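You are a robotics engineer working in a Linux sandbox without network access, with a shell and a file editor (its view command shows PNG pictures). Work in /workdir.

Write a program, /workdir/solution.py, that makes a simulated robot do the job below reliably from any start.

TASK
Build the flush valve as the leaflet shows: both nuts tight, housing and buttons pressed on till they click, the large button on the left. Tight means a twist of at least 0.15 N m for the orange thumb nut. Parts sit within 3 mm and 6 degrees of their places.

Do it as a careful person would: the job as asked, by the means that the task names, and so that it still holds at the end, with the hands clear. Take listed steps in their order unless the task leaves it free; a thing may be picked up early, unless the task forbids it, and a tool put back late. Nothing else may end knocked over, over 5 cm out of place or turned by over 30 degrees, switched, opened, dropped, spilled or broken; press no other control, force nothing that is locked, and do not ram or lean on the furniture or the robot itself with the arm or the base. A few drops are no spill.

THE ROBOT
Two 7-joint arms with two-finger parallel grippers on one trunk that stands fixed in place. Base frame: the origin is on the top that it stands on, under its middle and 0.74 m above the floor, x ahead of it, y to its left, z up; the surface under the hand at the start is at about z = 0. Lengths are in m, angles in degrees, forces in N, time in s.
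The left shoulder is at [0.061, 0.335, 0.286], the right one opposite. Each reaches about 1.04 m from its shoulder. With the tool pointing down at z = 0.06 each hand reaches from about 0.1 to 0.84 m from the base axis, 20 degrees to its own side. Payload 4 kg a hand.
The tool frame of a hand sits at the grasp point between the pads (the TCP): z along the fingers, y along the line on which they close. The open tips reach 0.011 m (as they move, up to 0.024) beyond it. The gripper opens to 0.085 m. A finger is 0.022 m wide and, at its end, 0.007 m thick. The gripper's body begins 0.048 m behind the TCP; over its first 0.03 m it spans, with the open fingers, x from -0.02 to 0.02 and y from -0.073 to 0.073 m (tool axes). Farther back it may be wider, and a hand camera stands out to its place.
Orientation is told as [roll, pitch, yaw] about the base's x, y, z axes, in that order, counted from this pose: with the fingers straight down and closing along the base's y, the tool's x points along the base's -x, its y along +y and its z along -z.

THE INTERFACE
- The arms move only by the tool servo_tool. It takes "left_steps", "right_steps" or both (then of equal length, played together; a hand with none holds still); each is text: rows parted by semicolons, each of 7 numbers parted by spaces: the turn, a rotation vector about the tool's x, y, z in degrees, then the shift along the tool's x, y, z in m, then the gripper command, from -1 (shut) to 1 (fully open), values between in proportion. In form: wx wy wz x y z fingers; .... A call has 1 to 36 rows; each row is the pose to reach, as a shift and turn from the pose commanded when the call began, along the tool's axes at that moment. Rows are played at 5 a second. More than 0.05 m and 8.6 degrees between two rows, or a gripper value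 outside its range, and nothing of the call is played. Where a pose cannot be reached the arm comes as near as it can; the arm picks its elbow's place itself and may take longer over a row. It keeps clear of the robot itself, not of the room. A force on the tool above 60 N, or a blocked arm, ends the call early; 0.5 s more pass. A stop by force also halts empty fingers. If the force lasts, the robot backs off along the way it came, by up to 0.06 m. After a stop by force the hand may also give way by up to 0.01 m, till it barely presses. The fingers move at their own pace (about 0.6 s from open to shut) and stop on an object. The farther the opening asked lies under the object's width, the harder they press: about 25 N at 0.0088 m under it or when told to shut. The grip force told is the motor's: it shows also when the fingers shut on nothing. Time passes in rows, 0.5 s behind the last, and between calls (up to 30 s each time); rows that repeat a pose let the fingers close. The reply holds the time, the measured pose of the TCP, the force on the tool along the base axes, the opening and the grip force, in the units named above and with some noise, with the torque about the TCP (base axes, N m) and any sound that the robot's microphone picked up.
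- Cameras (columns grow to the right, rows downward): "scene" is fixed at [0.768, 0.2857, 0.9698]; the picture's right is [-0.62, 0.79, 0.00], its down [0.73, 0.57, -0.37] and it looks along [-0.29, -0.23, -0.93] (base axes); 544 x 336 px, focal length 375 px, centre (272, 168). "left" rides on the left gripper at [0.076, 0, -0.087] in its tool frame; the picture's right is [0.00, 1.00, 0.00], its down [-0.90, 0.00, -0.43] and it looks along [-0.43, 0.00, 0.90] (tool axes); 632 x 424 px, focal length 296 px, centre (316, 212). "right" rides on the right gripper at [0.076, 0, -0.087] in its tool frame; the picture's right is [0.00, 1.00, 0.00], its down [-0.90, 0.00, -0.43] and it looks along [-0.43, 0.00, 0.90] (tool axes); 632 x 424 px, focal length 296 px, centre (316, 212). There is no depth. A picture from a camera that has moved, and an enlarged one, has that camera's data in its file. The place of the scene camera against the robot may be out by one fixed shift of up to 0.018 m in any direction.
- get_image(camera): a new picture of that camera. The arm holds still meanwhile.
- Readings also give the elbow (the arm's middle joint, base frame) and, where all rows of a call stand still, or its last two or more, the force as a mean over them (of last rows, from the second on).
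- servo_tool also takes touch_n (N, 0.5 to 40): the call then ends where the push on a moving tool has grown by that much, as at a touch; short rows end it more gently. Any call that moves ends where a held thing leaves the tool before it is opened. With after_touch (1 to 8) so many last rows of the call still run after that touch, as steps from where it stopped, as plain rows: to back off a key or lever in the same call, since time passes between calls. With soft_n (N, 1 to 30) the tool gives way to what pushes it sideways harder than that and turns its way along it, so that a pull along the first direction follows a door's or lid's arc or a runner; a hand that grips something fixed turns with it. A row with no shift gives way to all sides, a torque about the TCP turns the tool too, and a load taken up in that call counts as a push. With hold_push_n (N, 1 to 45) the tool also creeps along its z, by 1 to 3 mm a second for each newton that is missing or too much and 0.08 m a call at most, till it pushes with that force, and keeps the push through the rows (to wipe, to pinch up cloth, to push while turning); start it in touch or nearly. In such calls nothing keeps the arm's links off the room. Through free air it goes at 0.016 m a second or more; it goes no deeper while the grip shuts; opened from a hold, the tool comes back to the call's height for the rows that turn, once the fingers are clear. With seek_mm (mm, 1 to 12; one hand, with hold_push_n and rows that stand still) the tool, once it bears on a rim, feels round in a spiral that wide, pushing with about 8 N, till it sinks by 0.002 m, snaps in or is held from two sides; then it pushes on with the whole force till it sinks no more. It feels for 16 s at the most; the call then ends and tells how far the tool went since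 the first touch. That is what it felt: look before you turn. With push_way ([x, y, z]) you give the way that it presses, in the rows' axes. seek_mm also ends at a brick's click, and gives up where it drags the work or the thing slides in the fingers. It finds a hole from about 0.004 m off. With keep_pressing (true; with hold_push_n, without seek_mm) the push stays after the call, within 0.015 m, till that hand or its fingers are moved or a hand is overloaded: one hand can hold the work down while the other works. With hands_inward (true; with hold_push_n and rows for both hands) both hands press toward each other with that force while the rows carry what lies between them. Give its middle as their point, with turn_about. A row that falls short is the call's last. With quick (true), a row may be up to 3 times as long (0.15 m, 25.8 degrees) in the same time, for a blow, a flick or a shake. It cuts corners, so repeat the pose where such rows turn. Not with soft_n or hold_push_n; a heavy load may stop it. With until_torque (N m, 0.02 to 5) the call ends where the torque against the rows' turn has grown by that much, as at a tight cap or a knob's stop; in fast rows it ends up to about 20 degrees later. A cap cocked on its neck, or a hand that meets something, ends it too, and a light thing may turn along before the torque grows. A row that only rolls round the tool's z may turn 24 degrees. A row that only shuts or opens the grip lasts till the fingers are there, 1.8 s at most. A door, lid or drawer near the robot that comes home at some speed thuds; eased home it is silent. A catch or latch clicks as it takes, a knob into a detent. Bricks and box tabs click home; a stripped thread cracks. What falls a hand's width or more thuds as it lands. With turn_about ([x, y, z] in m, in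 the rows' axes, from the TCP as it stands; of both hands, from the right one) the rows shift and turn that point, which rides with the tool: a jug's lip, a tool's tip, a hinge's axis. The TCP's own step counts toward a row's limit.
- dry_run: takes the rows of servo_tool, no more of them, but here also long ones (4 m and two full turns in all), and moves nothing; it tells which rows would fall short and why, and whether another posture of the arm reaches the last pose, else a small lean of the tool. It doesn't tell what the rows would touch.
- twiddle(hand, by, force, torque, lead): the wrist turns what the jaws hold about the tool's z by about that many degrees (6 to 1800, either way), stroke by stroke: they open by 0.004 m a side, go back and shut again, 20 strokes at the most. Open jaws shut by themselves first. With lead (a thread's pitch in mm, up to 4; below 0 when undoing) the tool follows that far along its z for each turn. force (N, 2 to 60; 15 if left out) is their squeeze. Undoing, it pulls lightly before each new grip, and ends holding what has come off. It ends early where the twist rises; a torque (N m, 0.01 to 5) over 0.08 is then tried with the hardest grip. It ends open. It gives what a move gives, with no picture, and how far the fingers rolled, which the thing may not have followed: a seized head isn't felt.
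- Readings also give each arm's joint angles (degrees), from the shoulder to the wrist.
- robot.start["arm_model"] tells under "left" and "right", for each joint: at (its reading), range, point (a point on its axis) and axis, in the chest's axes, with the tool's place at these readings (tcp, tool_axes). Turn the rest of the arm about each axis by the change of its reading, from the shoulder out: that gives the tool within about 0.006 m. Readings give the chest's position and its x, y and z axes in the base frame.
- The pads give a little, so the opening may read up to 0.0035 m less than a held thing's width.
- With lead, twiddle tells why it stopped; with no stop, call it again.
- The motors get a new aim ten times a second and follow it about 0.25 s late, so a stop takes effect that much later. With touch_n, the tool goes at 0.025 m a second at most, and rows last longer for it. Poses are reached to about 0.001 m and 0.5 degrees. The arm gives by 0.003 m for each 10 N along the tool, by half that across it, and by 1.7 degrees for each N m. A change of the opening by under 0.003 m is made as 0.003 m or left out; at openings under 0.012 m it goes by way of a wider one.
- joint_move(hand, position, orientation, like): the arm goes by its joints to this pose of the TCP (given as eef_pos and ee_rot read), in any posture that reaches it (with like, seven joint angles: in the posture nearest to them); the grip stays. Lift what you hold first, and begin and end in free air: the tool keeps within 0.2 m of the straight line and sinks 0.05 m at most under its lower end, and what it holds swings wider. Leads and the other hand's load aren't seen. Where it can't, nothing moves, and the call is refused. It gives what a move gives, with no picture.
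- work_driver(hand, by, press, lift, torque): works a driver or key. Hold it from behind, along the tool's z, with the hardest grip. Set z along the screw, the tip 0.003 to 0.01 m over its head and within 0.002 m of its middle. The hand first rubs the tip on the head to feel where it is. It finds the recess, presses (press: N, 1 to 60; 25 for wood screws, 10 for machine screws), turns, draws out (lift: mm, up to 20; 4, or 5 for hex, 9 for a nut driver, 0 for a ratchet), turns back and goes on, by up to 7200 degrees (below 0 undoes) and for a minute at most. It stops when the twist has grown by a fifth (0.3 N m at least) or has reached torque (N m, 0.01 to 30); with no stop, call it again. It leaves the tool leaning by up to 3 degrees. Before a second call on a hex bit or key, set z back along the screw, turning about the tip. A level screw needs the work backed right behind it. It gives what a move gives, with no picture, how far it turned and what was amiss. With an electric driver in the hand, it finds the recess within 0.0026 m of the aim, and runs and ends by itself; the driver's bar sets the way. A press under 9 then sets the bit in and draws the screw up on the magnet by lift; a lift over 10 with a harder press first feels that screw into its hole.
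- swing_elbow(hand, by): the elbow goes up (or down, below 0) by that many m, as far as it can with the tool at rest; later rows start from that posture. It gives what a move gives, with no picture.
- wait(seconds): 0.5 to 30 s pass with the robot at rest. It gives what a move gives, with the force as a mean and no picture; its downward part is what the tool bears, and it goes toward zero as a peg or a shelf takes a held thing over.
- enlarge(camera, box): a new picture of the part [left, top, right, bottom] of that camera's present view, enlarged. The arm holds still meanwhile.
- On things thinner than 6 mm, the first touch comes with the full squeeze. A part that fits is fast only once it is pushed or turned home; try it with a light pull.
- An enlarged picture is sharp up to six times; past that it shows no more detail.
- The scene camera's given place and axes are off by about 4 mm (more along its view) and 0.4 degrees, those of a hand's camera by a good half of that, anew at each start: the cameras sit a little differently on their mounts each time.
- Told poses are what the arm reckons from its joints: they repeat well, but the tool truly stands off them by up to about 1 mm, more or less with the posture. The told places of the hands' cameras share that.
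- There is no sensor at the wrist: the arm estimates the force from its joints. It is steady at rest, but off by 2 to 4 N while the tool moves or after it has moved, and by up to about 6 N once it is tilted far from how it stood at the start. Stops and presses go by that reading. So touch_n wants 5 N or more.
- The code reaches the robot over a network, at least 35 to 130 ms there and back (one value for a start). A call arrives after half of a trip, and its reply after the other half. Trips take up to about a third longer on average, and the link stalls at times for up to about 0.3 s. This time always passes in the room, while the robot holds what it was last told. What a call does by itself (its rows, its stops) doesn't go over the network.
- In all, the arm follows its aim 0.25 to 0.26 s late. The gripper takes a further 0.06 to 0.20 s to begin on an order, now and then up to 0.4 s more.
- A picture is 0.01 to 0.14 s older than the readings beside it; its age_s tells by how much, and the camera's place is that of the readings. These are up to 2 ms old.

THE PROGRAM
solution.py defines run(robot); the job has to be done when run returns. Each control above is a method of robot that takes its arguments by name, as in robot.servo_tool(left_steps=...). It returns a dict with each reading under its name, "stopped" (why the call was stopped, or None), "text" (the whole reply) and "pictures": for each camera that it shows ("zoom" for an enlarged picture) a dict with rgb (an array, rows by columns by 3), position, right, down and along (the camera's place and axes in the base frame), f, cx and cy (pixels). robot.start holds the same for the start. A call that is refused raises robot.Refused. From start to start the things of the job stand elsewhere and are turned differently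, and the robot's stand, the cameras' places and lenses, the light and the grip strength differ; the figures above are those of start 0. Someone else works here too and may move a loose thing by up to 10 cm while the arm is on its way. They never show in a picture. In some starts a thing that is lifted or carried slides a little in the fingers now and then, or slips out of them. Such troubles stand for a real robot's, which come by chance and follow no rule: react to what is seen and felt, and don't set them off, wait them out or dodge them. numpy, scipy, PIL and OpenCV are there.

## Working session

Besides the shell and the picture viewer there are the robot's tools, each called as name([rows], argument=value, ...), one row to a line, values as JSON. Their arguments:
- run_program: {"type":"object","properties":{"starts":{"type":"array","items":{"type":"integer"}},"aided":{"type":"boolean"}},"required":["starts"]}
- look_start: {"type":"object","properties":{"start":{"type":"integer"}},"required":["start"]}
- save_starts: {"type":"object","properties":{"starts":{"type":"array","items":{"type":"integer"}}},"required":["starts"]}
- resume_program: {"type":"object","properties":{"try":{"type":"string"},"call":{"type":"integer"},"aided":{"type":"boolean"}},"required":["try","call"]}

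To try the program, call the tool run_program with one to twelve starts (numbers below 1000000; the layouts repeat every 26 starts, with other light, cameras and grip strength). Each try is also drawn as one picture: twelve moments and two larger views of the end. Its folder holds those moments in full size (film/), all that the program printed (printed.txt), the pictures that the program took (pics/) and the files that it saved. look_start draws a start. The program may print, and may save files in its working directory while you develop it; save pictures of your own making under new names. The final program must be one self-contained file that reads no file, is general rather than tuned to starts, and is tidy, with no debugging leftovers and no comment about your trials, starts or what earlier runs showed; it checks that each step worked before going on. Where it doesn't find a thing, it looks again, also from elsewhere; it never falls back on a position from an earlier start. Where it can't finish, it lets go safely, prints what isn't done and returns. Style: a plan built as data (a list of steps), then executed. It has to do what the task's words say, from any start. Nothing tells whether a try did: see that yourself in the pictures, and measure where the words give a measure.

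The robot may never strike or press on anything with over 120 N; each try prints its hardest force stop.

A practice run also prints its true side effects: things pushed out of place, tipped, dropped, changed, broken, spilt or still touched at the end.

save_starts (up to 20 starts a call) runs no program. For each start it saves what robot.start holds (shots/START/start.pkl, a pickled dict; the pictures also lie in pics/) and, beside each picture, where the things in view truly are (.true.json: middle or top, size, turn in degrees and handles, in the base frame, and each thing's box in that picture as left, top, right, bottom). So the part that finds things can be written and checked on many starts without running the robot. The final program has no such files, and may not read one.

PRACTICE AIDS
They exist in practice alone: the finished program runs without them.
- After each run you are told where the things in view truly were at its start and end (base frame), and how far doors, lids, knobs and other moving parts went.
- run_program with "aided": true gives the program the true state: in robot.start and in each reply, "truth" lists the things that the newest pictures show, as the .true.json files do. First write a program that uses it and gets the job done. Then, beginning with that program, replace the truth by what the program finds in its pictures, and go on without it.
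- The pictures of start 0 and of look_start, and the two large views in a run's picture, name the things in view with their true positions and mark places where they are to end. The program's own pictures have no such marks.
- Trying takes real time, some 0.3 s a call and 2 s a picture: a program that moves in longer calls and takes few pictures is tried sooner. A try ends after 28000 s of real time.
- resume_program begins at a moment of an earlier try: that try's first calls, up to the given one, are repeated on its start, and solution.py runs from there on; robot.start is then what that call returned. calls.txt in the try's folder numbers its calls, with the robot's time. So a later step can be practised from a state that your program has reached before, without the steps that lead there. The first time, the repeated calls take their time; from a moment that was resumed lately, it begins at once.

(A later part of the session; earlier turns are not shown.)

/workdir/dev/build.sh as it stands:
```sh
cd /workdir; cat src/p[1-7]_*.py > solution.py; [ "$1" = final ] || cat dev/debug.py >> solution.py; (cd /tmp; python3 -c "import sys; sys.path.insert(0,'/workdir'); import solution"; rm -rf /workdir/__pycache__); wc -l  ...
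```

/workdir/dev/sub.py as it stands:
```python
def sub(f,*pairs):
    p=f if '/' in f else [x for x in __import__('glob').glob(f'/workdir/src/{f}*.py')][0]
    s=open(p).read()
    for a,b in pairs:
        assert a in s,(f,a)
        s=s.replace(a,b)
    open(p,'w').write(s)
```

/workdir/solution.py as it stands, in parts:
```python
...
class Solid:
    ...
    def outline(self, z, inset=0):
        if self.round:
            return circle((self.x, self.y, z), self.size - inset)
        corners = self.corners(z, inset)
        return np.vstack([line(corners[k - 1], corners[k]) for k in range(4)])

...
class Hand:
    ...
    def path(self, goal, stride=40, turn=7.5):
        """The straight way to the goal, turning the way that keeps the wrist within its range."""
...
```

```bash
cd /workdir && cat src/p7*; cat dev/inject.py dev/debug.py dev/brief.sh
```

```text
# ---------------------------------------------------------------- the job

def without(things, *left_out):
    return [thing for thing in things if thing not in left_out]


class Job:
    def __init__(self, robot):
        self.setbacks = Setback, robot.Refused
        self.left, self.right = self.hands = Hand(robot, "left"), Hand(robot, "right")
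        self.seat = self.bench = None
        self.loose = []     # the parts that lie on the board
        self.fitted = {}    # for each finished step, its part
        self.holders = []   # those from which the parts have been taken
        self.bad_grips = []
        self.last_seen = None   # the part in work, where it was last at rest

    @property
    def valve(self):
        return [self.seat, Thing(WEB, self.seat.pose), *self.fitted.values()]

    @property
    def bodies(self):
        return [self.bench, *self.valve, *self.loose]

    @property
    def things(self):
        return self.bodies + self.holders

    def call_on(self, hand):
        """The hand, once the other one is out of its way."""
        without(self.hands, hand)[0].park()
        return hand

    def hand_for(self, point):
        beside = point[1] - self.seat.pose.p[1]
        if abs(beside) < STUD + 20:
            return self.call_on(min(self.hands, key=lambda hand: norm(hand.pose.p - point)))
        return self.call_on(self.left if beside > 0 else self.right)

    def host(self, step):
        return next(thing for thing in self.valve if thing.kind is step.host)

    def place(self, step, height):
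        """The pose of the step's part at this height on its way home."""
        host = self.host(step).pose
        spot = host.apply((step.x, 0, BOARD + step.entry - host.p[2]))
        yaw = self.seat.pose.yaw + wrapped(host.yaw - self.seat.pose.yaw, 180)
        return upright((*spot[:2], BOARD + height), yaw)

    def off_axis(self, part, step):
        return norm((part.pose.p - self.place(step, 0).p)[:2])

    def carrying_height(self, hand):
        """The height of the TCP at which the load passes over everything."""
        hang = max(hand.pose.p[2] - hand.held.bottom, norm(hand.load.pose.p))
        return max(max(thing.hull[:, 2].max() for thing in self.things) + 20 + hang, 235)

    def easiest(self, hand, options, opening, things, yaw=180):
        """The pose of the option that is cheap, roomy and in reach.

        An option is a cost, a pose of the hand, and any poses that must be taken after that one.
        """
        points = np.vstack([thing.hull for thing in things])

        def cost(pose):
            room, wrist = gaps(pose, opening, points), pose.backed(250).p - self.seat.pose.p
            crowding = (np.maximum(14 - room, 0) ** 3).sum() ** (1 / 3) + 8 * max(1 - room.min(), 0)
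            off_board = max(-wrist[0] - 130, 0) + max(abs(wrist[1]) - 400, 0)
            return (crowding + off_board / 4 + pose.tilt / 20
                    + abs(pose.yaw % 360 - yaw) / 100 + max(abs(pose.yaw % 360 - 180) - 122, 0))

        def is_feasible(pose):
            way_down = (pose.backed(35 + pose.tilt / 2).shifted(z=rise) for rise in range(0, 200, 25))
            return (all(gaps(over, opening, points).min() > 1 for over in way_down)
                    and (pose.tilt < 8 or hand.reaches(pose)))

        for _, *poses in sorted(options, key=lambda option: option[0] + sum(map(cost, option[1:]))):
            if all(map(is_feasible, poses)):
                return poses[0]
        raise Setback("no way of holding the part is in reach")

    # ------------------------------------------------------------ looking round

    def survey(self, hand):
        """Finds the seat and the parts on this hand's side, and sets its camera right by them."""
        self.call_on(hand).asked = WIDE_OPEN
        for x, y in ((560, 100), (560, -100), (560, 300), (680, 100), (450, 100)):
            views = [hand.look_from(viewpoint((x, y * hand.side), 180, 350))]
            if seats := Overview(views, (x - 90, (y - 100) * hand.side)).standing(SEAT):
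                break
        else:
            raise Defeat("the valve seat was not found")
        self.seat = seat = Thing(SEAT, upright(seats[0].pose.p, seats[0].pose.yaw % 180))
        self.bench = Thing(BENCH, seat.pose.at_height(0))
        for yaw, ahead in ((90, 0), (180, 100), (270, 0))[::hand.side]:
            views.append(hand.look_from(viewpoint(seat.pose.p, yaw, 285, ahead), seat.hull))
        hand.mount = calibrate([seat], views, rough_mount(seat, views))
        for x, y, yaw in ((0, 200, 180 + 90 * hand.side), (70, 290, 180), (70, 150, 180)):
            views.append(hand.look_from(viewpoint(seat.pose.p + (x, y * hand.side, 0), yaw)))
        overview = Overview(views[-3:], seat.pose.p + (0, 190 * hand.side, 0))
        board = overview.tops([self.bench])[BOARD]
        parts, known = [], [thing.kind for thing in self.loose]
        for kind in sorted((step.kind for step in PLAN), key=lambda kind: -kind.radius):
            if kind in known:
                known.remove(kind)
            else:
                parts += [part for part in overview.standing(kind, board, self.things + parts)
                          if (part.middle - seat.middle)[1] * hand.side > 0][:1]
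        hand.mount = calibrate([seat, *parts], views, hand.mount)
        self.loose += parts

    def close_views(self, hand, guesses):
        """Three enlarged views of the guesses, from where the first of them is least hidden."""
        first, views = guesses[0], []

        def hidden(yaw):
            eye = viewpoint(first.middle, yaw, CRUISE, 110).apply(LENS)
            return np.any([thing.hides(first.hull, eye) for thing in self.bodies], axis=0).mean()

        hand.asked = WIDE_OPEN
        yaw = min(range(75, 211, 15), key=lambda yaw: hidden(yaw) + hidden(yaw + 75) + abs(yaw - 142) / 500)
        stands = [(yaw, 110), (yaw + 37.5, 20), (yaw + 75, 110)]
        for yaw, ahead in stands[::1 if hand.aim.yaw % 360 < yaw + 37.5 else -1]:
            views.append(hand.look_from(viewpoint(first.middle, yaw, CRUISE, ahead),
                                        np.vstack([guess.hull for guess in guesses])))
        return views

    def best_fit(self, guesses, views):
        """The possible fit near any of the guesses that the views bear out best, or None."""
        first, others, scores = guesses[0], self.bodies, {}
        plain = refine(search(first, views, (3, 3, 4, 0, 0, 0), others), views,
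                       (2, 2, 3, 1, 1, 2 * bool(first.kind.period)), others)
        for fit in (plain, *(polish(guess, views, others) for guess in guesses)):
            if (is_apart(fit, [self.bench, *self.valve], 0.06) and is_apart(fit, self.loose, 0.45)
                    and len(edges_of(fit, views, others)) > 1 and has_hue(fit, views, others)):
                likeliest = fit is plain and abs(wrapped(fit.pose.tilt, 90)) < 4
                scores[fit] = support(fit, views, others) + 0.08 * likeliest
        return max((fit for fit in scores if scores[fit] > 0.55), key=scores.get, default=None)

    def examine(self, guess, views=None):
        """The part as it lies in any way near this guess, or None."""
        views = views or self.close_views(self.hand_for(guess.middle), [guess])
        strays = Overview(views, guess.middle, self.things, 120).strays(guess.kind, self.things, 30)
        return self.best_fit([*strays[:4], guess], views)

    def inspect(self, hand, step):
        """The step's part as it is seen at its place, on the way there or close by, or None."""
        guesses = [Thing(step.kind, self.place(step, height))
                   for height in np.arange(step.home, step.entry + 8, 13)]
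        views = self.close_views(hand, guesses)
        return self.best_fit(guesses, views) or self.examine(guesses[0], views)

    def hunt(self, kind, near):
        """Looks for a part that is not where it was: first near that place, then all round."""
        places, tried = self.seat.pose.apply(list(product((-240, 0, 240), (-100, 70), [0]))), []
        for place in (near, *sorted(places, key=lambda place: norm(place - near))):
            hand = self.hand_for(place)
            hand.asked = WIDE_OPEN
            views = [hand.look_from(viewpoint(place, yaw, 290, ahead))
                     for yaw, ahead in ((120, 100), (180, 20), (240, 100))]
            overview = Overview(views, place, self.things)
            for bases in [self.bench], self.valve + self.holders:
                fresh = (guess for guess in overview.strays(kind, bases, 45)
                         if all(norm(guess.middle - point) > 35 for point in tried))
                for guess in islice(fresh, 3):
                    if part := self.examine(guess):
                        return part
                    tried.append(guess.middle)
        raise Defeat(f"the {kind.name} was not found")

    def move_valve(self, pose):
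        change = pose @ self.seat.pose.inverse()
        for thing in self.valve:
            thing.pose = change @ thing.pose

    def follow_seat(self, views):
        """Updates the valve's place from these views. Tells whether they show it."""
        others = without(self.things, self.seat)
        seat = locate(self.seat, views, others, span=4)
        if support(seat, views, others) < 0.4:
            return False
        self.move_valve(seat.pose)
        return True

    def regain_seat(self, hand, height):
        """Finds the valve again after it has been moved."""
        was = self.seat.pose
        for aside in (80, -80):
            hand.travel(viewpoint(was.p, 180, height + 40, 60, aside), height)
            views = [hand.look()]
            for guess in Overview(views, was.p).guesses(SEAT, {BOARD: True}, count=3):
                self.move_valve(upright(guess.pose.p, was.yaw + wrapped(guess.pose.yaw - was.yaw, 180)))
                if self.follow_seat(views):
                    return
        self.move_valve(was)
        raise Setback("the valve was not found")

    def regard_load(self, hand, view):
        """Updates how the part sits in the fingers: as it did, or where it has slid."""
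        held, others, view.load = hand.held, self.valve, None
        slack = 0.5, 0.5, 0.5, bool(held.kind.aside), 0.3, 0.5 * bool(held.kind.period)
        sunk = search(held, [view], (0, 0, 14, 0, 0, 0), others, hand.pose)
        askew = search(held, [view], (8, 0, 14, 0, 25, 0), others, hand.pose)
        fits = [refine(guess, [view], slack, others, hand.pose)
                for guess in (sunk if norm(sunk.middle - held.middle) > 2 else held, askew)]
        scores = [support(fit, [view], others) - doubt for fit, doubt in zip(fits, (0, 0.2))]
        if max(scores) < 0.33:
            raise Setback(f"the {held.kind.name} does not show between the fingers")
        view.load = fits[np.argmax(scores)]
        hand.load = Thing(held.kind, hand.pose.inverse() @ view.load.pose)

    # ------------------------------------------------------------ taking and leaving a part

    def choose_grip(self, hand, part, opening):
        """The best grip; those like one that has failed are avoided."""
        options = [(cost + 8 * sum(norm(pose.twist_to(bad)) < 25 for bad in self.bad_grips), pose)
                   for cost, pose in grips(part)]
        return self.easiest(hand, options, opening, self.things)

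    def take_hold(self, hand, part):
        """Grips the part, looking again at each stage of the way."""
        kind, others, views = part.kind, self.things, []

        def look_again(span, enough=0.4):
            views.append(hand.look(part.hull))
            seen = locate(part, views[-1:], others, span)
            if norm(seen.middle - part.middle) > span - 1 or not is_there(seen, views[-1:], others, enough):
                raise Setback(f"the {kind.name} is not where it was")
            part.pose = locate(seen, views, others, 0).pose

        hand.asked = opening = kind.width + (9 if kind.aside else 16)
        chosen = self.choose_grip(hand, part, opening)
        grip = part.pose.inverse() @ chosen
        clear = chosen.local(part.hull)[:, 2].max() + fingertip(opening) + 25
        hand.travel(viewpoint(part.middle, chosen.yaw))
        look_again(8)
        self.bad_grips.append(chosen)
        hand.travel((part.pose @ grip).backed(clear))
        look_again(3.5)
        hand.move((part.pose @ grip).backed(clear - 15))
        if hand.move(part.pose @ grip, 8, touch_n=10) and hand.move(part.pose @ grip, 4, touch_n=8):
            raise Setback(f"the fingers met something at the {kind.name}")
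        look_again(3.5, 0.35)
        hand.grip(0)
        if abs(hand.opening - kind.width) > 3.5:
            raise Setback(f"the fingers did not close on the {kind.name}")
        self.bad_grips.pop()
        hand.load = as_gripped(hand, part)

    def lay_down(self, hand):
        """Stands the load on a free spot of the board, or lays it there if it is held too aslant."""
        lean = np.degrees(np.arctan2(*hand.load.pose.R[::2, 2]))
        lying = np.sign(lean) * (abs(lean) > 65)
        taken = cKDTree(np.vstack([thing.hull for thing in self.things])[:, :2])
        options = []
        for x, y, yaw in product(range(-90, 121, 30), range(0, 301, 25), (90, 270)):
            pose = upright((0, 0, 0), yaw) @ pitched(90 * lying - lean)
            part = Thing(hand.load.kind, pose @ hand.load.pose)
            shift = self.seat.pose.p + (x, y * hand.side, 0) - (*part.middle[:2], part.bottom)
            hull = part.hull + shift
            gap = min(taken.query(hull[:, :2])[0].min(), -KIT_BOARD.distance(self.seat.pose.local(hull)).max())
            if gap > 3 and is_apart(Thing(part.kind, part.pose.shifted(*shift)), self.things, 0.01):
                goal = pose.shifted(*shift)
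                options.append((-min(gap, 40) / 2, goal, goal @ pitched(lean - HALF_WAY * lying)))
        goal = self.easiest(hand, options, hand.opening + 8, self.things)
        if hand.aim.p[2] < (height := self.carrying_height(hand)):
            hand.withdraw()
        hand.travel(goal.shifted(z=20), height)
        for _ in range(3):
            if hand.held.bottom > BOARD + 1.5:
                hand.move(goal.shifted(z=-3), 4, touch_n=6)
        self.last_seen = hand.held
        hand.release()

    # ------------------------------------------------------------ fitting a part

    def lowest(self, hand, step):
        """The height down to which the hand can follow its load."""
        return step.floor + hand.load.pose.p[2]

    def line_up(self, hand, step):
        """Brings the load just over what it goes onto."""
        host, height = self.host(step), self.carrying_height(hand)
        for _ in range(3):
            end = self.place(step, max(step.home, self.lowest(hand, step)))
            yaw = self.easiest(hand, [(0, holding(hand, end, yaw)) for yaw in YAWS], step.kind.width + 8,
                               self.valve, hand.pose.yaw % 360).yaw
            hand.travel(viewpoint(end.p, yaw, height, aside=60 * (step.kind.radius > 50)), height)
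            views = [hand.look(np.vstack([self.seat.hull, host.hull]))]
            if self.follow_seat(views):
                break
            self.regain_seat(hand, height)
        else:
            raise Setback("the valve does not show clearly")
        hand.travel(holding(hand, self.place(step, step.entry + 18), yaw), height)
        mouth = self.place(step, step.entry).apply(circle((0, 0, 0), 40)[:, :3])
        views.append(hand.look(np.vstack([hand.held.hull, mouth])))
        self.regard_load(hand, views[-1])
        if hand.load.pose.tilt > 8 or self.lowest(hand, step) > step.entry + 1:
            raise Setback(f"the {step.kind.name} has slid too far in the fingers")
        views[0].load = Thing(step.kind, views[0].hand.pose @ hand.load.pose)
        if host is self.seat:
            self.follow_seat(views)
        else:
            host.pose = locate(host, views, without(self.valve, host), 2).pose
        hand.settle(holding(hand, self.place(step, step.entry + 3), yaw))

    def ease_down(self, hand, step, height, reach):
        """Lowers the load toward this height, feeling round if it catches. Tells whether it got there."""
        lowest = self.lowest(hand, step)
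        enough = max(height, lowest + 1) + 1.5
        for touch in (7, 8):
            if hand.height > enough:
                hand.lower(max(height - 4, lowest), touch)
        if hand.height > enough:
            hand.play([hand.aim] * 2, hold_push_n=9, seek_mm=reach)
        return hand.height < enough

    def enter(self, hand, step):
        """Starts the load onto its host."""
        for reach in (3, 4, 5):
            if reach > 3 or not self.is_on_host(hand.held, step):
                self.line_up(hand, step)
            if self.ease_down(hand, step, step.entry - step.lead_in, reach):
                return
        raise Setback(f"the {step.kind.name} does not go on")

    def slide_on(self, hand, step):
        """Lowers the part till it rests, or as far as the hand can follow it."""
        if not any(self.ease_down(hand, step, step.home, reach) for reach in (2, 2, 3)):
            raise Setback(f"the {step.kind.name} sticks on its way down")

    def screw_on(self, hand, step):
        hand.lower(step.home, 6)
        height, hang = hand.height, hand.pose.p[2] - hand.height - BOARD
        for _ in range(6):
            run_down, tight = hand.twiddle(TIGHT, THREAD_PITCH)
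            if tight:
                return
            height = max(height - run_down, step.home)
            hand.move(upright(self.place(step, height + hang).p, hand.pose.yaw))
        raise Setback("the nut does not come tight")

    def press_on(self, hand, step):
        for force in PRESSES:
            if not hand.clicked:
                hand.play([hand.aim] * 2, hold_push_n=force)
        if not hand.clicked:
            raise Setback(f"the {step.kind.name} does not click")

    # ------------------------------------------------------------ running the plan

    def next_part(self, step, near):
        """The part for this step: a loose one, or the one that was last had near this point."""
        if near is None:
            parts = [thing for thing in self.loose if thing.kind is step.kind]
            if parts:
                return min(parts, key=lambda thing: norm(thing.pose.p - self.seat.pose.p))
            near = self.seat.pose.p
        part = norm((near - self.place(step, 0).p)[:2]) < 90 and self.inspect(self.hand_for(near), step)
        if not part and self.last_seen and norm((near - self.last_seen.middle)[:2]) < 70:
            part = self.examine(self.last_seen)
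        return steadied(part or self.hunt(step.kind, near))

    def is_home(self, part, step):
        miss = self.place(step, step.home).twist_to(part.pose)
        turned = wrapped(miss[5], step.kind.period) if step.kind.period else 0
        return norm(miss[:2]) < 2.8 and -4 < miss[2] < 2 and part.pose.tilt < 5 and abs(turned) < 5

    def fit(self, hand, part, step):
        """Takes the part and brings it home. Returns it as it is seen there."""
        if part in self.loose:
            self.loose.remove(part)
            if part.kind.holder:
                self.holders.append(Thing(Kind("holder", (part.kind.holder,)), part.pose.at_height(BOARD)))
        self.last_seen = part
        self.take_hold(hand, part)
        if not self.is_on_host(hand.held, step):
            hand.withdraw()
            self.regard_load(hand, hand.look(hand.held.hull))
        if hand.load.pose.tilt > 8:
            raise Setback(f"the {step.kind.name} has to be stood up first")
        self.enter(hand, step)
        getattr(self, step.action)(hand, step)
        hand.release()
        part = self.inspect(hand, step)
        if not part and step.action != "slide_on":
            return Thing(step.kind, self.place(step, step.home))    # its click or twist has told
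        if not (part and self.is_home(part, step)):
            raise Setback(f"the {step.kind.name} does not sit at its place")
        return part

    def is_on_host(self, part, step):
        return self.off_axis(part, step) < 4 and part.pose.tilt < 6 and part.bottom < BOARD + step.entry - 2

    def free(self, hand, step):
        """Frees the hand after a setback."""
        if hand.load and not self.is_on_host(hand.held, step):
            self.lay_down(hand)
        else:
            hand.release()

    def carry_out(self, step):
        hand = self.last_seen = None
        self.left.clicked = self.right.clicked = False
        for _ in range(ATTEMPTS):
            try:
                if hand:
                    self.free(hand, step)
                part = self.next_part(step, hand and hand.pose.p)
                if step.action != "slide_on" or not self.is_home(part, step):
                    hand = self.hand_for(part.middle)
                    part = self.fit(hand, part, step)
                self.fitted[step] = Thing(step.kind, upright((*part.middle[:2], BOARD + step.home),
                                                             part.pose.yaw * bool(step.kind.period)))
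                return
            except self.setbacks as setback:
                print(f"Trying again: {setback}.")
        if hand:
            self.free(hand, step)
        raise Defeat(f"the {step.kind.name} could not be fitted")


def run(robot):
    job = Job(robot)
    try:
        job.survey(job.left)
        job.survey(job.right)
        for step in PLAN:
            job.carry_out(step)
        print("The valve is built.")
    except (Defeat, *job.setbacks) as trouble:
        missing = [step.kind.name for step in PLAN if step not in job.fitted]
        print(f"Stopped: {trouble}. Not fitted: {', '.join(missing)}.")
    for hand in job.hands:
        with suppress(*job.setbacks):
            hand.release()
            hand.park()

# ---- practice harness: opens the fingers mid-carry to exercise the recovery
_rng = np.random.default_rng()
_play, _line_up, _carry = Hand.play, Job.line_up, Job.carry_out
def _carry_out(j, step):
    _S['drop'] = _rng.random() < (0.1 if PLAN.index(step) < 7 else 0.5); _carry(j, step)
def _lu(j, h, step):
    if _S['drop']:
        _S['drop'] = False; _S['left'] = _rng.uniform(30, 200 + norm((h.pose.p - j.place(step, 0).p)[:2]))
    try: _line_up(j, h, step)
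    finally: _S['left'] = None
def _pl(h, poses, **o):
    if _S.get('left') is not None and h.load and not o:
        at = h.aim.p
        for k, p in enumerate(poses):
            _S['left'] -= norm(p.p - at); at = p.p
            if _S['left'] < 0:
                _S['left'] = None; key = f'{h.name}_steps'; k = max(k - 1, 0)
                first = h.rows(poses[:k])[key]; h.asked = min(h.opening + 14, 85); poses = poses[:k + 3]
                r = h.robot.servo_tool(**{key: ';'.join(filter(None, (first, h.rows(poses[k:])[key])))})
                h.read(r); h.aim = poses[-1] if not r['stopped'] else h.pose
                log('DROP', h.load.kind.name, h.pose.p); h.load = None
                raise Setback('dropped for practice')
    return _play(h, poses, **o)
Hand.play, Job.line_up, Job.carry_out = _pl, _lu, _carry_out


# ---- development log (not part of the final program)
import time as _time, pickle as _pickle
np.set_printoptions(precision=1, suppress=True, linewidth=200)
_LOG = open('log.txt', 'w'); _ALL = open('all.txt', 'w'); _S = {'seat': True, 't': 0, 'n': 0, 'truth': []}; _REC = []
def log(*a): print(f"{_S['t']:.0f} #{_S['n']}", *a, file=_LOG, flush=True)
_KEY = {'valve seat': 'valve seat', 'seal': 'seal', 'overflow tube': 'overflow', 'large float': 'blue', 'small float': 'green', 'guide bridge': 'yellow', 'top bridge': 'black top', 'spacer sleeve': 'sleeve', 'thumb nut': 'nut', 'button housing': 'housing', 'large button': 'large chrome', 'small button': 'small chrome'}
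def _err(t):
    if t is None: return 'NONE'
    c = [u for u in _S['truth'] if _KEY[t.kind.name] in u['name']]
    if not c: return f'at {t.pose.p} tilt {t.pose.tilt:.1f}'
    u = min(c, key=lambda u: norm(np.array(u['centre']) * 1e3 - t.middle))
    return f"at {t.pose.p} tilt {t.pose.tilt:.1f} err {t.middle - np.array(u['centre']) * 1e3} truetilt {u['tilt']}"
class _Robot:
    def __init__(s, r): s.r = r; s.start = r.start; s.Refused = r.Refused
    def __getattr__(s, n):
        def f(**k):
            r = getattr(s.r, n)(**k); _S['n'] += 1; _S['t'] = r.get('time', _S['t'])
            if 'pictures' in r and r['pictures']: _S['truth'] = r.get('truth', [])
            side = k.get('hand') or ('left' if 'left_steps' in k else 'right')
            opt = {a: b for a, b in k.items() if 'steps' not in a}
            if n in ('servo_tool', 'twiddle') and (opt or r['stopped'] or r.get('heard')):
                extra = {a: b for a, b in r.items() if a not in ('text', 'truth', 'pictures', 'time') and not a.startswith(('left', 'right', 'chest', 'stopped'))}
                log('    ', n, *opt.values(), np.array(r[side + '_eef_pos']) * 1e3, 'F', np.array(r[side + '_wrist_force']), (r['stopped'] or '').split(': ')[-1][:30], extra or '', r['text'][-160:].replace('\n', ' ') if 'seek_mm' in k else '')
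            if n in ('servo_tool', 'twiddle'): print(_S['n'], side, k.get(side + '_steps', '').split(';')[-1], np.array(r[side + '_eef_pos']) * 1e3, np.array(r[side + '_ee_rot']), 'F', np.array(r[side + '_wrist_force']), f"w {r[side + '_grip_width'] * 1e3:.1f}", r['stopped'] or '', r.get('heard') or '', file=_ALL, flush=True)
            return r
        return f
def _wrap(owner, name, after):
    g = owner.__dict__[name] if isinstance(owner, type) else owner[name]
    st = isinstance(g, staticmethod); g = g.__func__ if st else g
    def f(*a, **k):
        try: r = g(*a, **k)
        except Exception as e:
            log('  !', name, repr(e)); raise
        after(r, *a, **k); return r
    if isinstance(owner, type): setattr(owner, name, staticmethod(f) if st else f)
    else: owner[name] = f
def _look(v, h, *a):
    _REC.append(dict(n=_S['n'], hand=h.name, pose=(h.pose.p, h.pose.R), w=h.opening, mount=(h.mount.p, h.mount.R), load=h.load and (h.load.kind.name, h.load.pose.p, h.load.pose.R), truth=_S['truth'],
                     things=[(t.kind.name if t.kind.name != 'holder' else next(k.name for k in (SEAL, TUBE, GUIDE_BRIDGE, SLEEVE) if k.holder is t.kind.solids[0]) + '/h', t.pose.p, t.pose.R) for t in (_S['job'].things[1:] if _S['job'].seat else [])]))
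    _pickle.dump(_REC, open('rec.pkl', 'wb'))
_wrap(Hand, 'look', _look)
_wrap(Job, '__init__', lambda r, j, *a: _S.update(job=j))
_wrap(globals(), 'is_there', lambda r, t, v, o, e=0: (e > .3 or r and support(t, v, o) > .4) and log('    see', t.kind.name, r, f'{support(t, v, o):.2f}', _err(t)))
_wrap(Job, 'survey', lambda r, j, h: log('SURVEY', h.name, Pose().twist_to(h.mount), j.seat.pose.p, len(j.loose)))
_wrap(Job, 'follow_seat', lambda r, j, v: log('    seat', r, f'{support(j.seat, v, without(j.things, j.seat)):.2f}', j.seat.pose.p, f'{j.seat.pose.yaw:.2f}'))
def _true(k, near):
    c = [u for u in _S['truth'] if _KEY[k.name] in u['name']]
    return min(c, key=lambda u: norm(np.array(u['centre']) * 1e3 - near)) if c else None
def _regard(r, j, h, v):
    u = _true(h.load.kind, h.held.middle); g = _S['grip'].middle
    log('  load', h.load.kind.name, 'moved', h.load.middle - g, f'{h.load.pose.tilt:.1f}', 'true', u and h.pose.local(np.array(u['centre']) * 1e3) - g, u and u['tilt'], f'w {h.opening:.1f}')
_wrap(Job, 'regard_load', _regard)
_wrap(globals(), 'as_gripped', lambda r, h, p: _S.update(grip=r) or log('  grip', p.kind.name, f'yaw {h.pose.yaw:.0f}', h.pose.local(p.pose.p)))
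_wrap(Job, 'line_up', lambda r, j, h, s: log('  lined', f'yaw {h.pose.yaw:.0f}', j.place(s, 0).p[:2], 'off', (h.held.pose.p - j.place(s, 0).p)[:2]))
_wrap(Hand, 'lower', lambda r, h, z, t: log('  lower', h.load.kind.name, f'to {z:.1f} got {h.height:.1f}'))
_wrap(Job, 'examine', lambda r, j, g, *a: log('  examine', g.kind.name, _err(r), 'for', g.middle))
_wrap(Job, 'best_fit', lambda r, j, g, v: log('    best', g[0].kind.name, r and f'{support(r, v, j.bodies):.2f}'))
_wrap(Job, 'hunt', lambda r, j, k, n: log('HUNTED', k.name, _err(r)))
_wrap(Job, 'lay_down', lambda r, j, h: log('LAID at', h.pose.p))
_wrap(Job, 'take_hold', lambda *a: None)
_wrap(Job, 'choose_grip', lambda r, j, h, p, o: log('  chose', r.p, f'yaw {r.yaw % 360:.0f} tilt {r.tilt:.0f} lean {(r.inverse() @ p.pose).tilt:.0f} gap {gaps(r, o, np.vstack([t.hull for t in j.things])).min():.1f}'))
_wrap(Job, 'inspect', lambda r, j, h, s: log('  inspect', s.kind.name, r and j.place(s, s.home).twist_to(r.pose)))
_wrap(Job, 'fit', lambda r, j, h, p, s: log('DONE', s.kind.name))
_run = run
def run(robot):
    _run(_Robot(robot))
# usage: brief.sh run 'start regex' lines
awk -v pat="$2" '$0 ~ pat {f=1} f' runs/$1/log.txt | grep -v "see .* False\|! fit\|! line_up\|lower \|  seat True" | sed 's/the force on the tool changed/touch/; s/truetilt/tt/; s/  */ /g' | cut -c1-140 | head -${3:-60}
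```

```bash
cd /workdir && cp -r src dev/src_v2c && python3 - <<'E'
import sys; sys.path.insert(0,'dev')
from sub import sub
sub('p1',("""        depth = min(3, (self.high - self.low) / 2)
        heights = np.linspace(self.low + depth, self.high - depth, 3)
        return np.vstack([self.outline(z, 2.5)[::2, :3] for z in heights])""",
"""        depth = min(3, (self.high - self.low) / 2)
        wall = self.size - self.holes[0][1] if self.round and self.holes else np.inf
        heights = np.linspace(self.low + depth, self.high - depth, 3)
        return np.vstack([self.outline(z, min(3, wall / 2))[::2, :3] for z in heights])"""))
E
cat dev/t_ins.py | head -50; sh dev/build.sh; cat dev/inject.py >> solution.py
```

```text
exec(open('dev/t_hunt.py').read().rsplit("if __name__",1)[0])
for run in sys.argv[1:]:
    R=record(run); L=open(f'runs/{run}/log.txt').read().split('\n'); out=[]; k=0
    for i,l in enumerate(L):
        m=re.match(r'\d+ #(\d+)   inspect ([a-z ]+) ',l)
        if not m: continue
        V,U=triple(R,int(m[1])); j=job(V); kind=KINDS[m[2].strip()]; st=PLAN[len(j.fitted)]
        if st.kind is not kind: print('skip',kind.name); continue
        if 'DONE' not in L[i+1] and (k:=k+1)>4: continue
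        G=[Thing(st.kind,j.place(st,h)) for h in np.arange(st.home,st.entry+8,13)][:2]
        f=j.best_fit(G,V)
        out.append(kind.name[:3]+kind.name[-3:]+('' if 'DONE' in L[i+1] else '(x)')+(f' {support(f,V,j.bodies):.2f}'+'~'*(not is_apart(f,j.valve,.02))+'!'*(not j.is_home(f,st)) if f else ' NONE'))
    print(run[-2:],' | '.join(out),flush=True)
1478 solution.py
```

```bash
cd /workdir && ls runs/028 runs/029; (OMP_NUM_THREADS=1 timeout 500 python3 dev/t_ins.py 028/$(ls runs/028 | grep -v png| head -1) 029/$(ls runs/029 | grep -v png| head -1) 2>&1 | tail)
```

```text
Traceback (most recent call last):
  File "/workdir/dev/t_ins.py", line 3, in <module>
    R=record(run); L=open(f'runs/{run}/log.txt').read().split('\n'); out=[]; k=0
  File "<string>", line 34, in record
FileNotFoundError: [Errno 2] No such file or directory: 'runs/028//rec.pkl'ls: cannot access 'runs/028': No such file or directory
ls: cannot access 'runs/029': No such file or directory
ls: cannot access 'runs/028': No such file or directory
ls: cannot access 'runs/029': No such file or directory
```

```bash
cd /workdir && ls runs | tail -30
```

```text
025_start61
026_start58
027_start57
027_start58
027_start60
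027_start61
027_start62
027_start63
028_start64
028_start65
028_start66
028_start67
028_start68
028_start69
028_start70
028_start71
028_start72
028_start73
028_start74
028_start75
029_start76
029_start77
029_start78
029_start79
029_start80
029_start81
029_start82
029_start83
029_start84
029_start85
```

```bash
cd /workdir && (OMP_NUM_THREADS=1 timeout 550 python3 dev/t_ins.py 028_start64 028_start66 028_start70 029_start76 > /tmp/a.txt 2>&1 &  OMP_NUM_THREADS=1 timeout 550 python3 dev/t_ins.py 028_start65 028_start68 029_start80 029_start82 > /tmp/b.txt 2>&1; wait); cat /tmp/a.txt /tmp/b.txt
```

```text
64 seaeal 0.64 | oveube 0.66 | laroat 0.67 | guidge 0.66 | spaeve 0.63 | spaeve 0.59 | smaoat NONE | topdge 0.56 | thunut 0.58 | thunut 0.56 | buting 0.64 | larton 0.57 | smaton 0.58
66 seaeal 0.64 | oveube 0.63 | laroat 0.67 | guidge 0.56 | spaeve 0.59 | spaeve 0.61 | smaoat NONE | topdge 0.59 | thunut 0.57 | thunut 0.58 | buting 0.67 | larton 0.65 | smaton 0.63
70 seaeal 0.67 | oveube 0.63 | laroat 0.65 | guidge 0.64 | spaeve 0.61 | spaeve 0.59 | smaoat 0.64 | topdge 0.58 | thunut 0.60 | thunut 0.59 | buting 0.68 | larton 0.66 | smaton 0.63
76 seaeal 0.84 | oveube 0.71 | laroat(x) NONE | laroat 0.82 | guidge 0.82 | spaeve 0.79 | spaeve 0.81 | smaoat 0.89 | topdge 0.80 | thunut 0.82 | thunut 0.74 | buting 0.78 | larton 0.87 | smaton(x) NONE | smaton(x) NONE | smaton(x) NONE
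65 seaeal 0.66 | oveube 0.63 | laroat 0.71 | guidge 0.63 | spaeve 0.60 | spaeve 0.59 | smaoat NONE | topdge 0.58 | thunut(x) NONE | thunut 0.60 | thunut 0.58 | buting 0.67 | larton 0.64 | smaton 0.63
68 seaeal 0.69 | oveube 0.65 | laroat 0.68 | guidge 0.61 | spaeve 0.62 | spaeve 0.62 | smaoat NONE | topdge 0.52 | thunut 0.59 | thunut 0.57 | buting 0.67 | larton 0.64 | smaton 0.59
80 seaeal 0.88 | oveube 0.77 | laroat 0.87 | guidge 0.87 | spaeve 0.88 | spaeve 0.86 | smaoat 0.86 | topdge 0.80 | thunut(x) NONE | thunut(x) NONE | thunut(x) NONE | thunut(x) NONE
82 seaeal 0.87 | oveube 0.81 | laroat 0.88 | guidge 0.90 | spaeve 0.87 | spaeve 0.86 | smaoat 0.88 | topdge 0.80 | thunut 0.83 | thunut 0.80 | buting 0.93 | larton 0.90 | smaton 0.80
```

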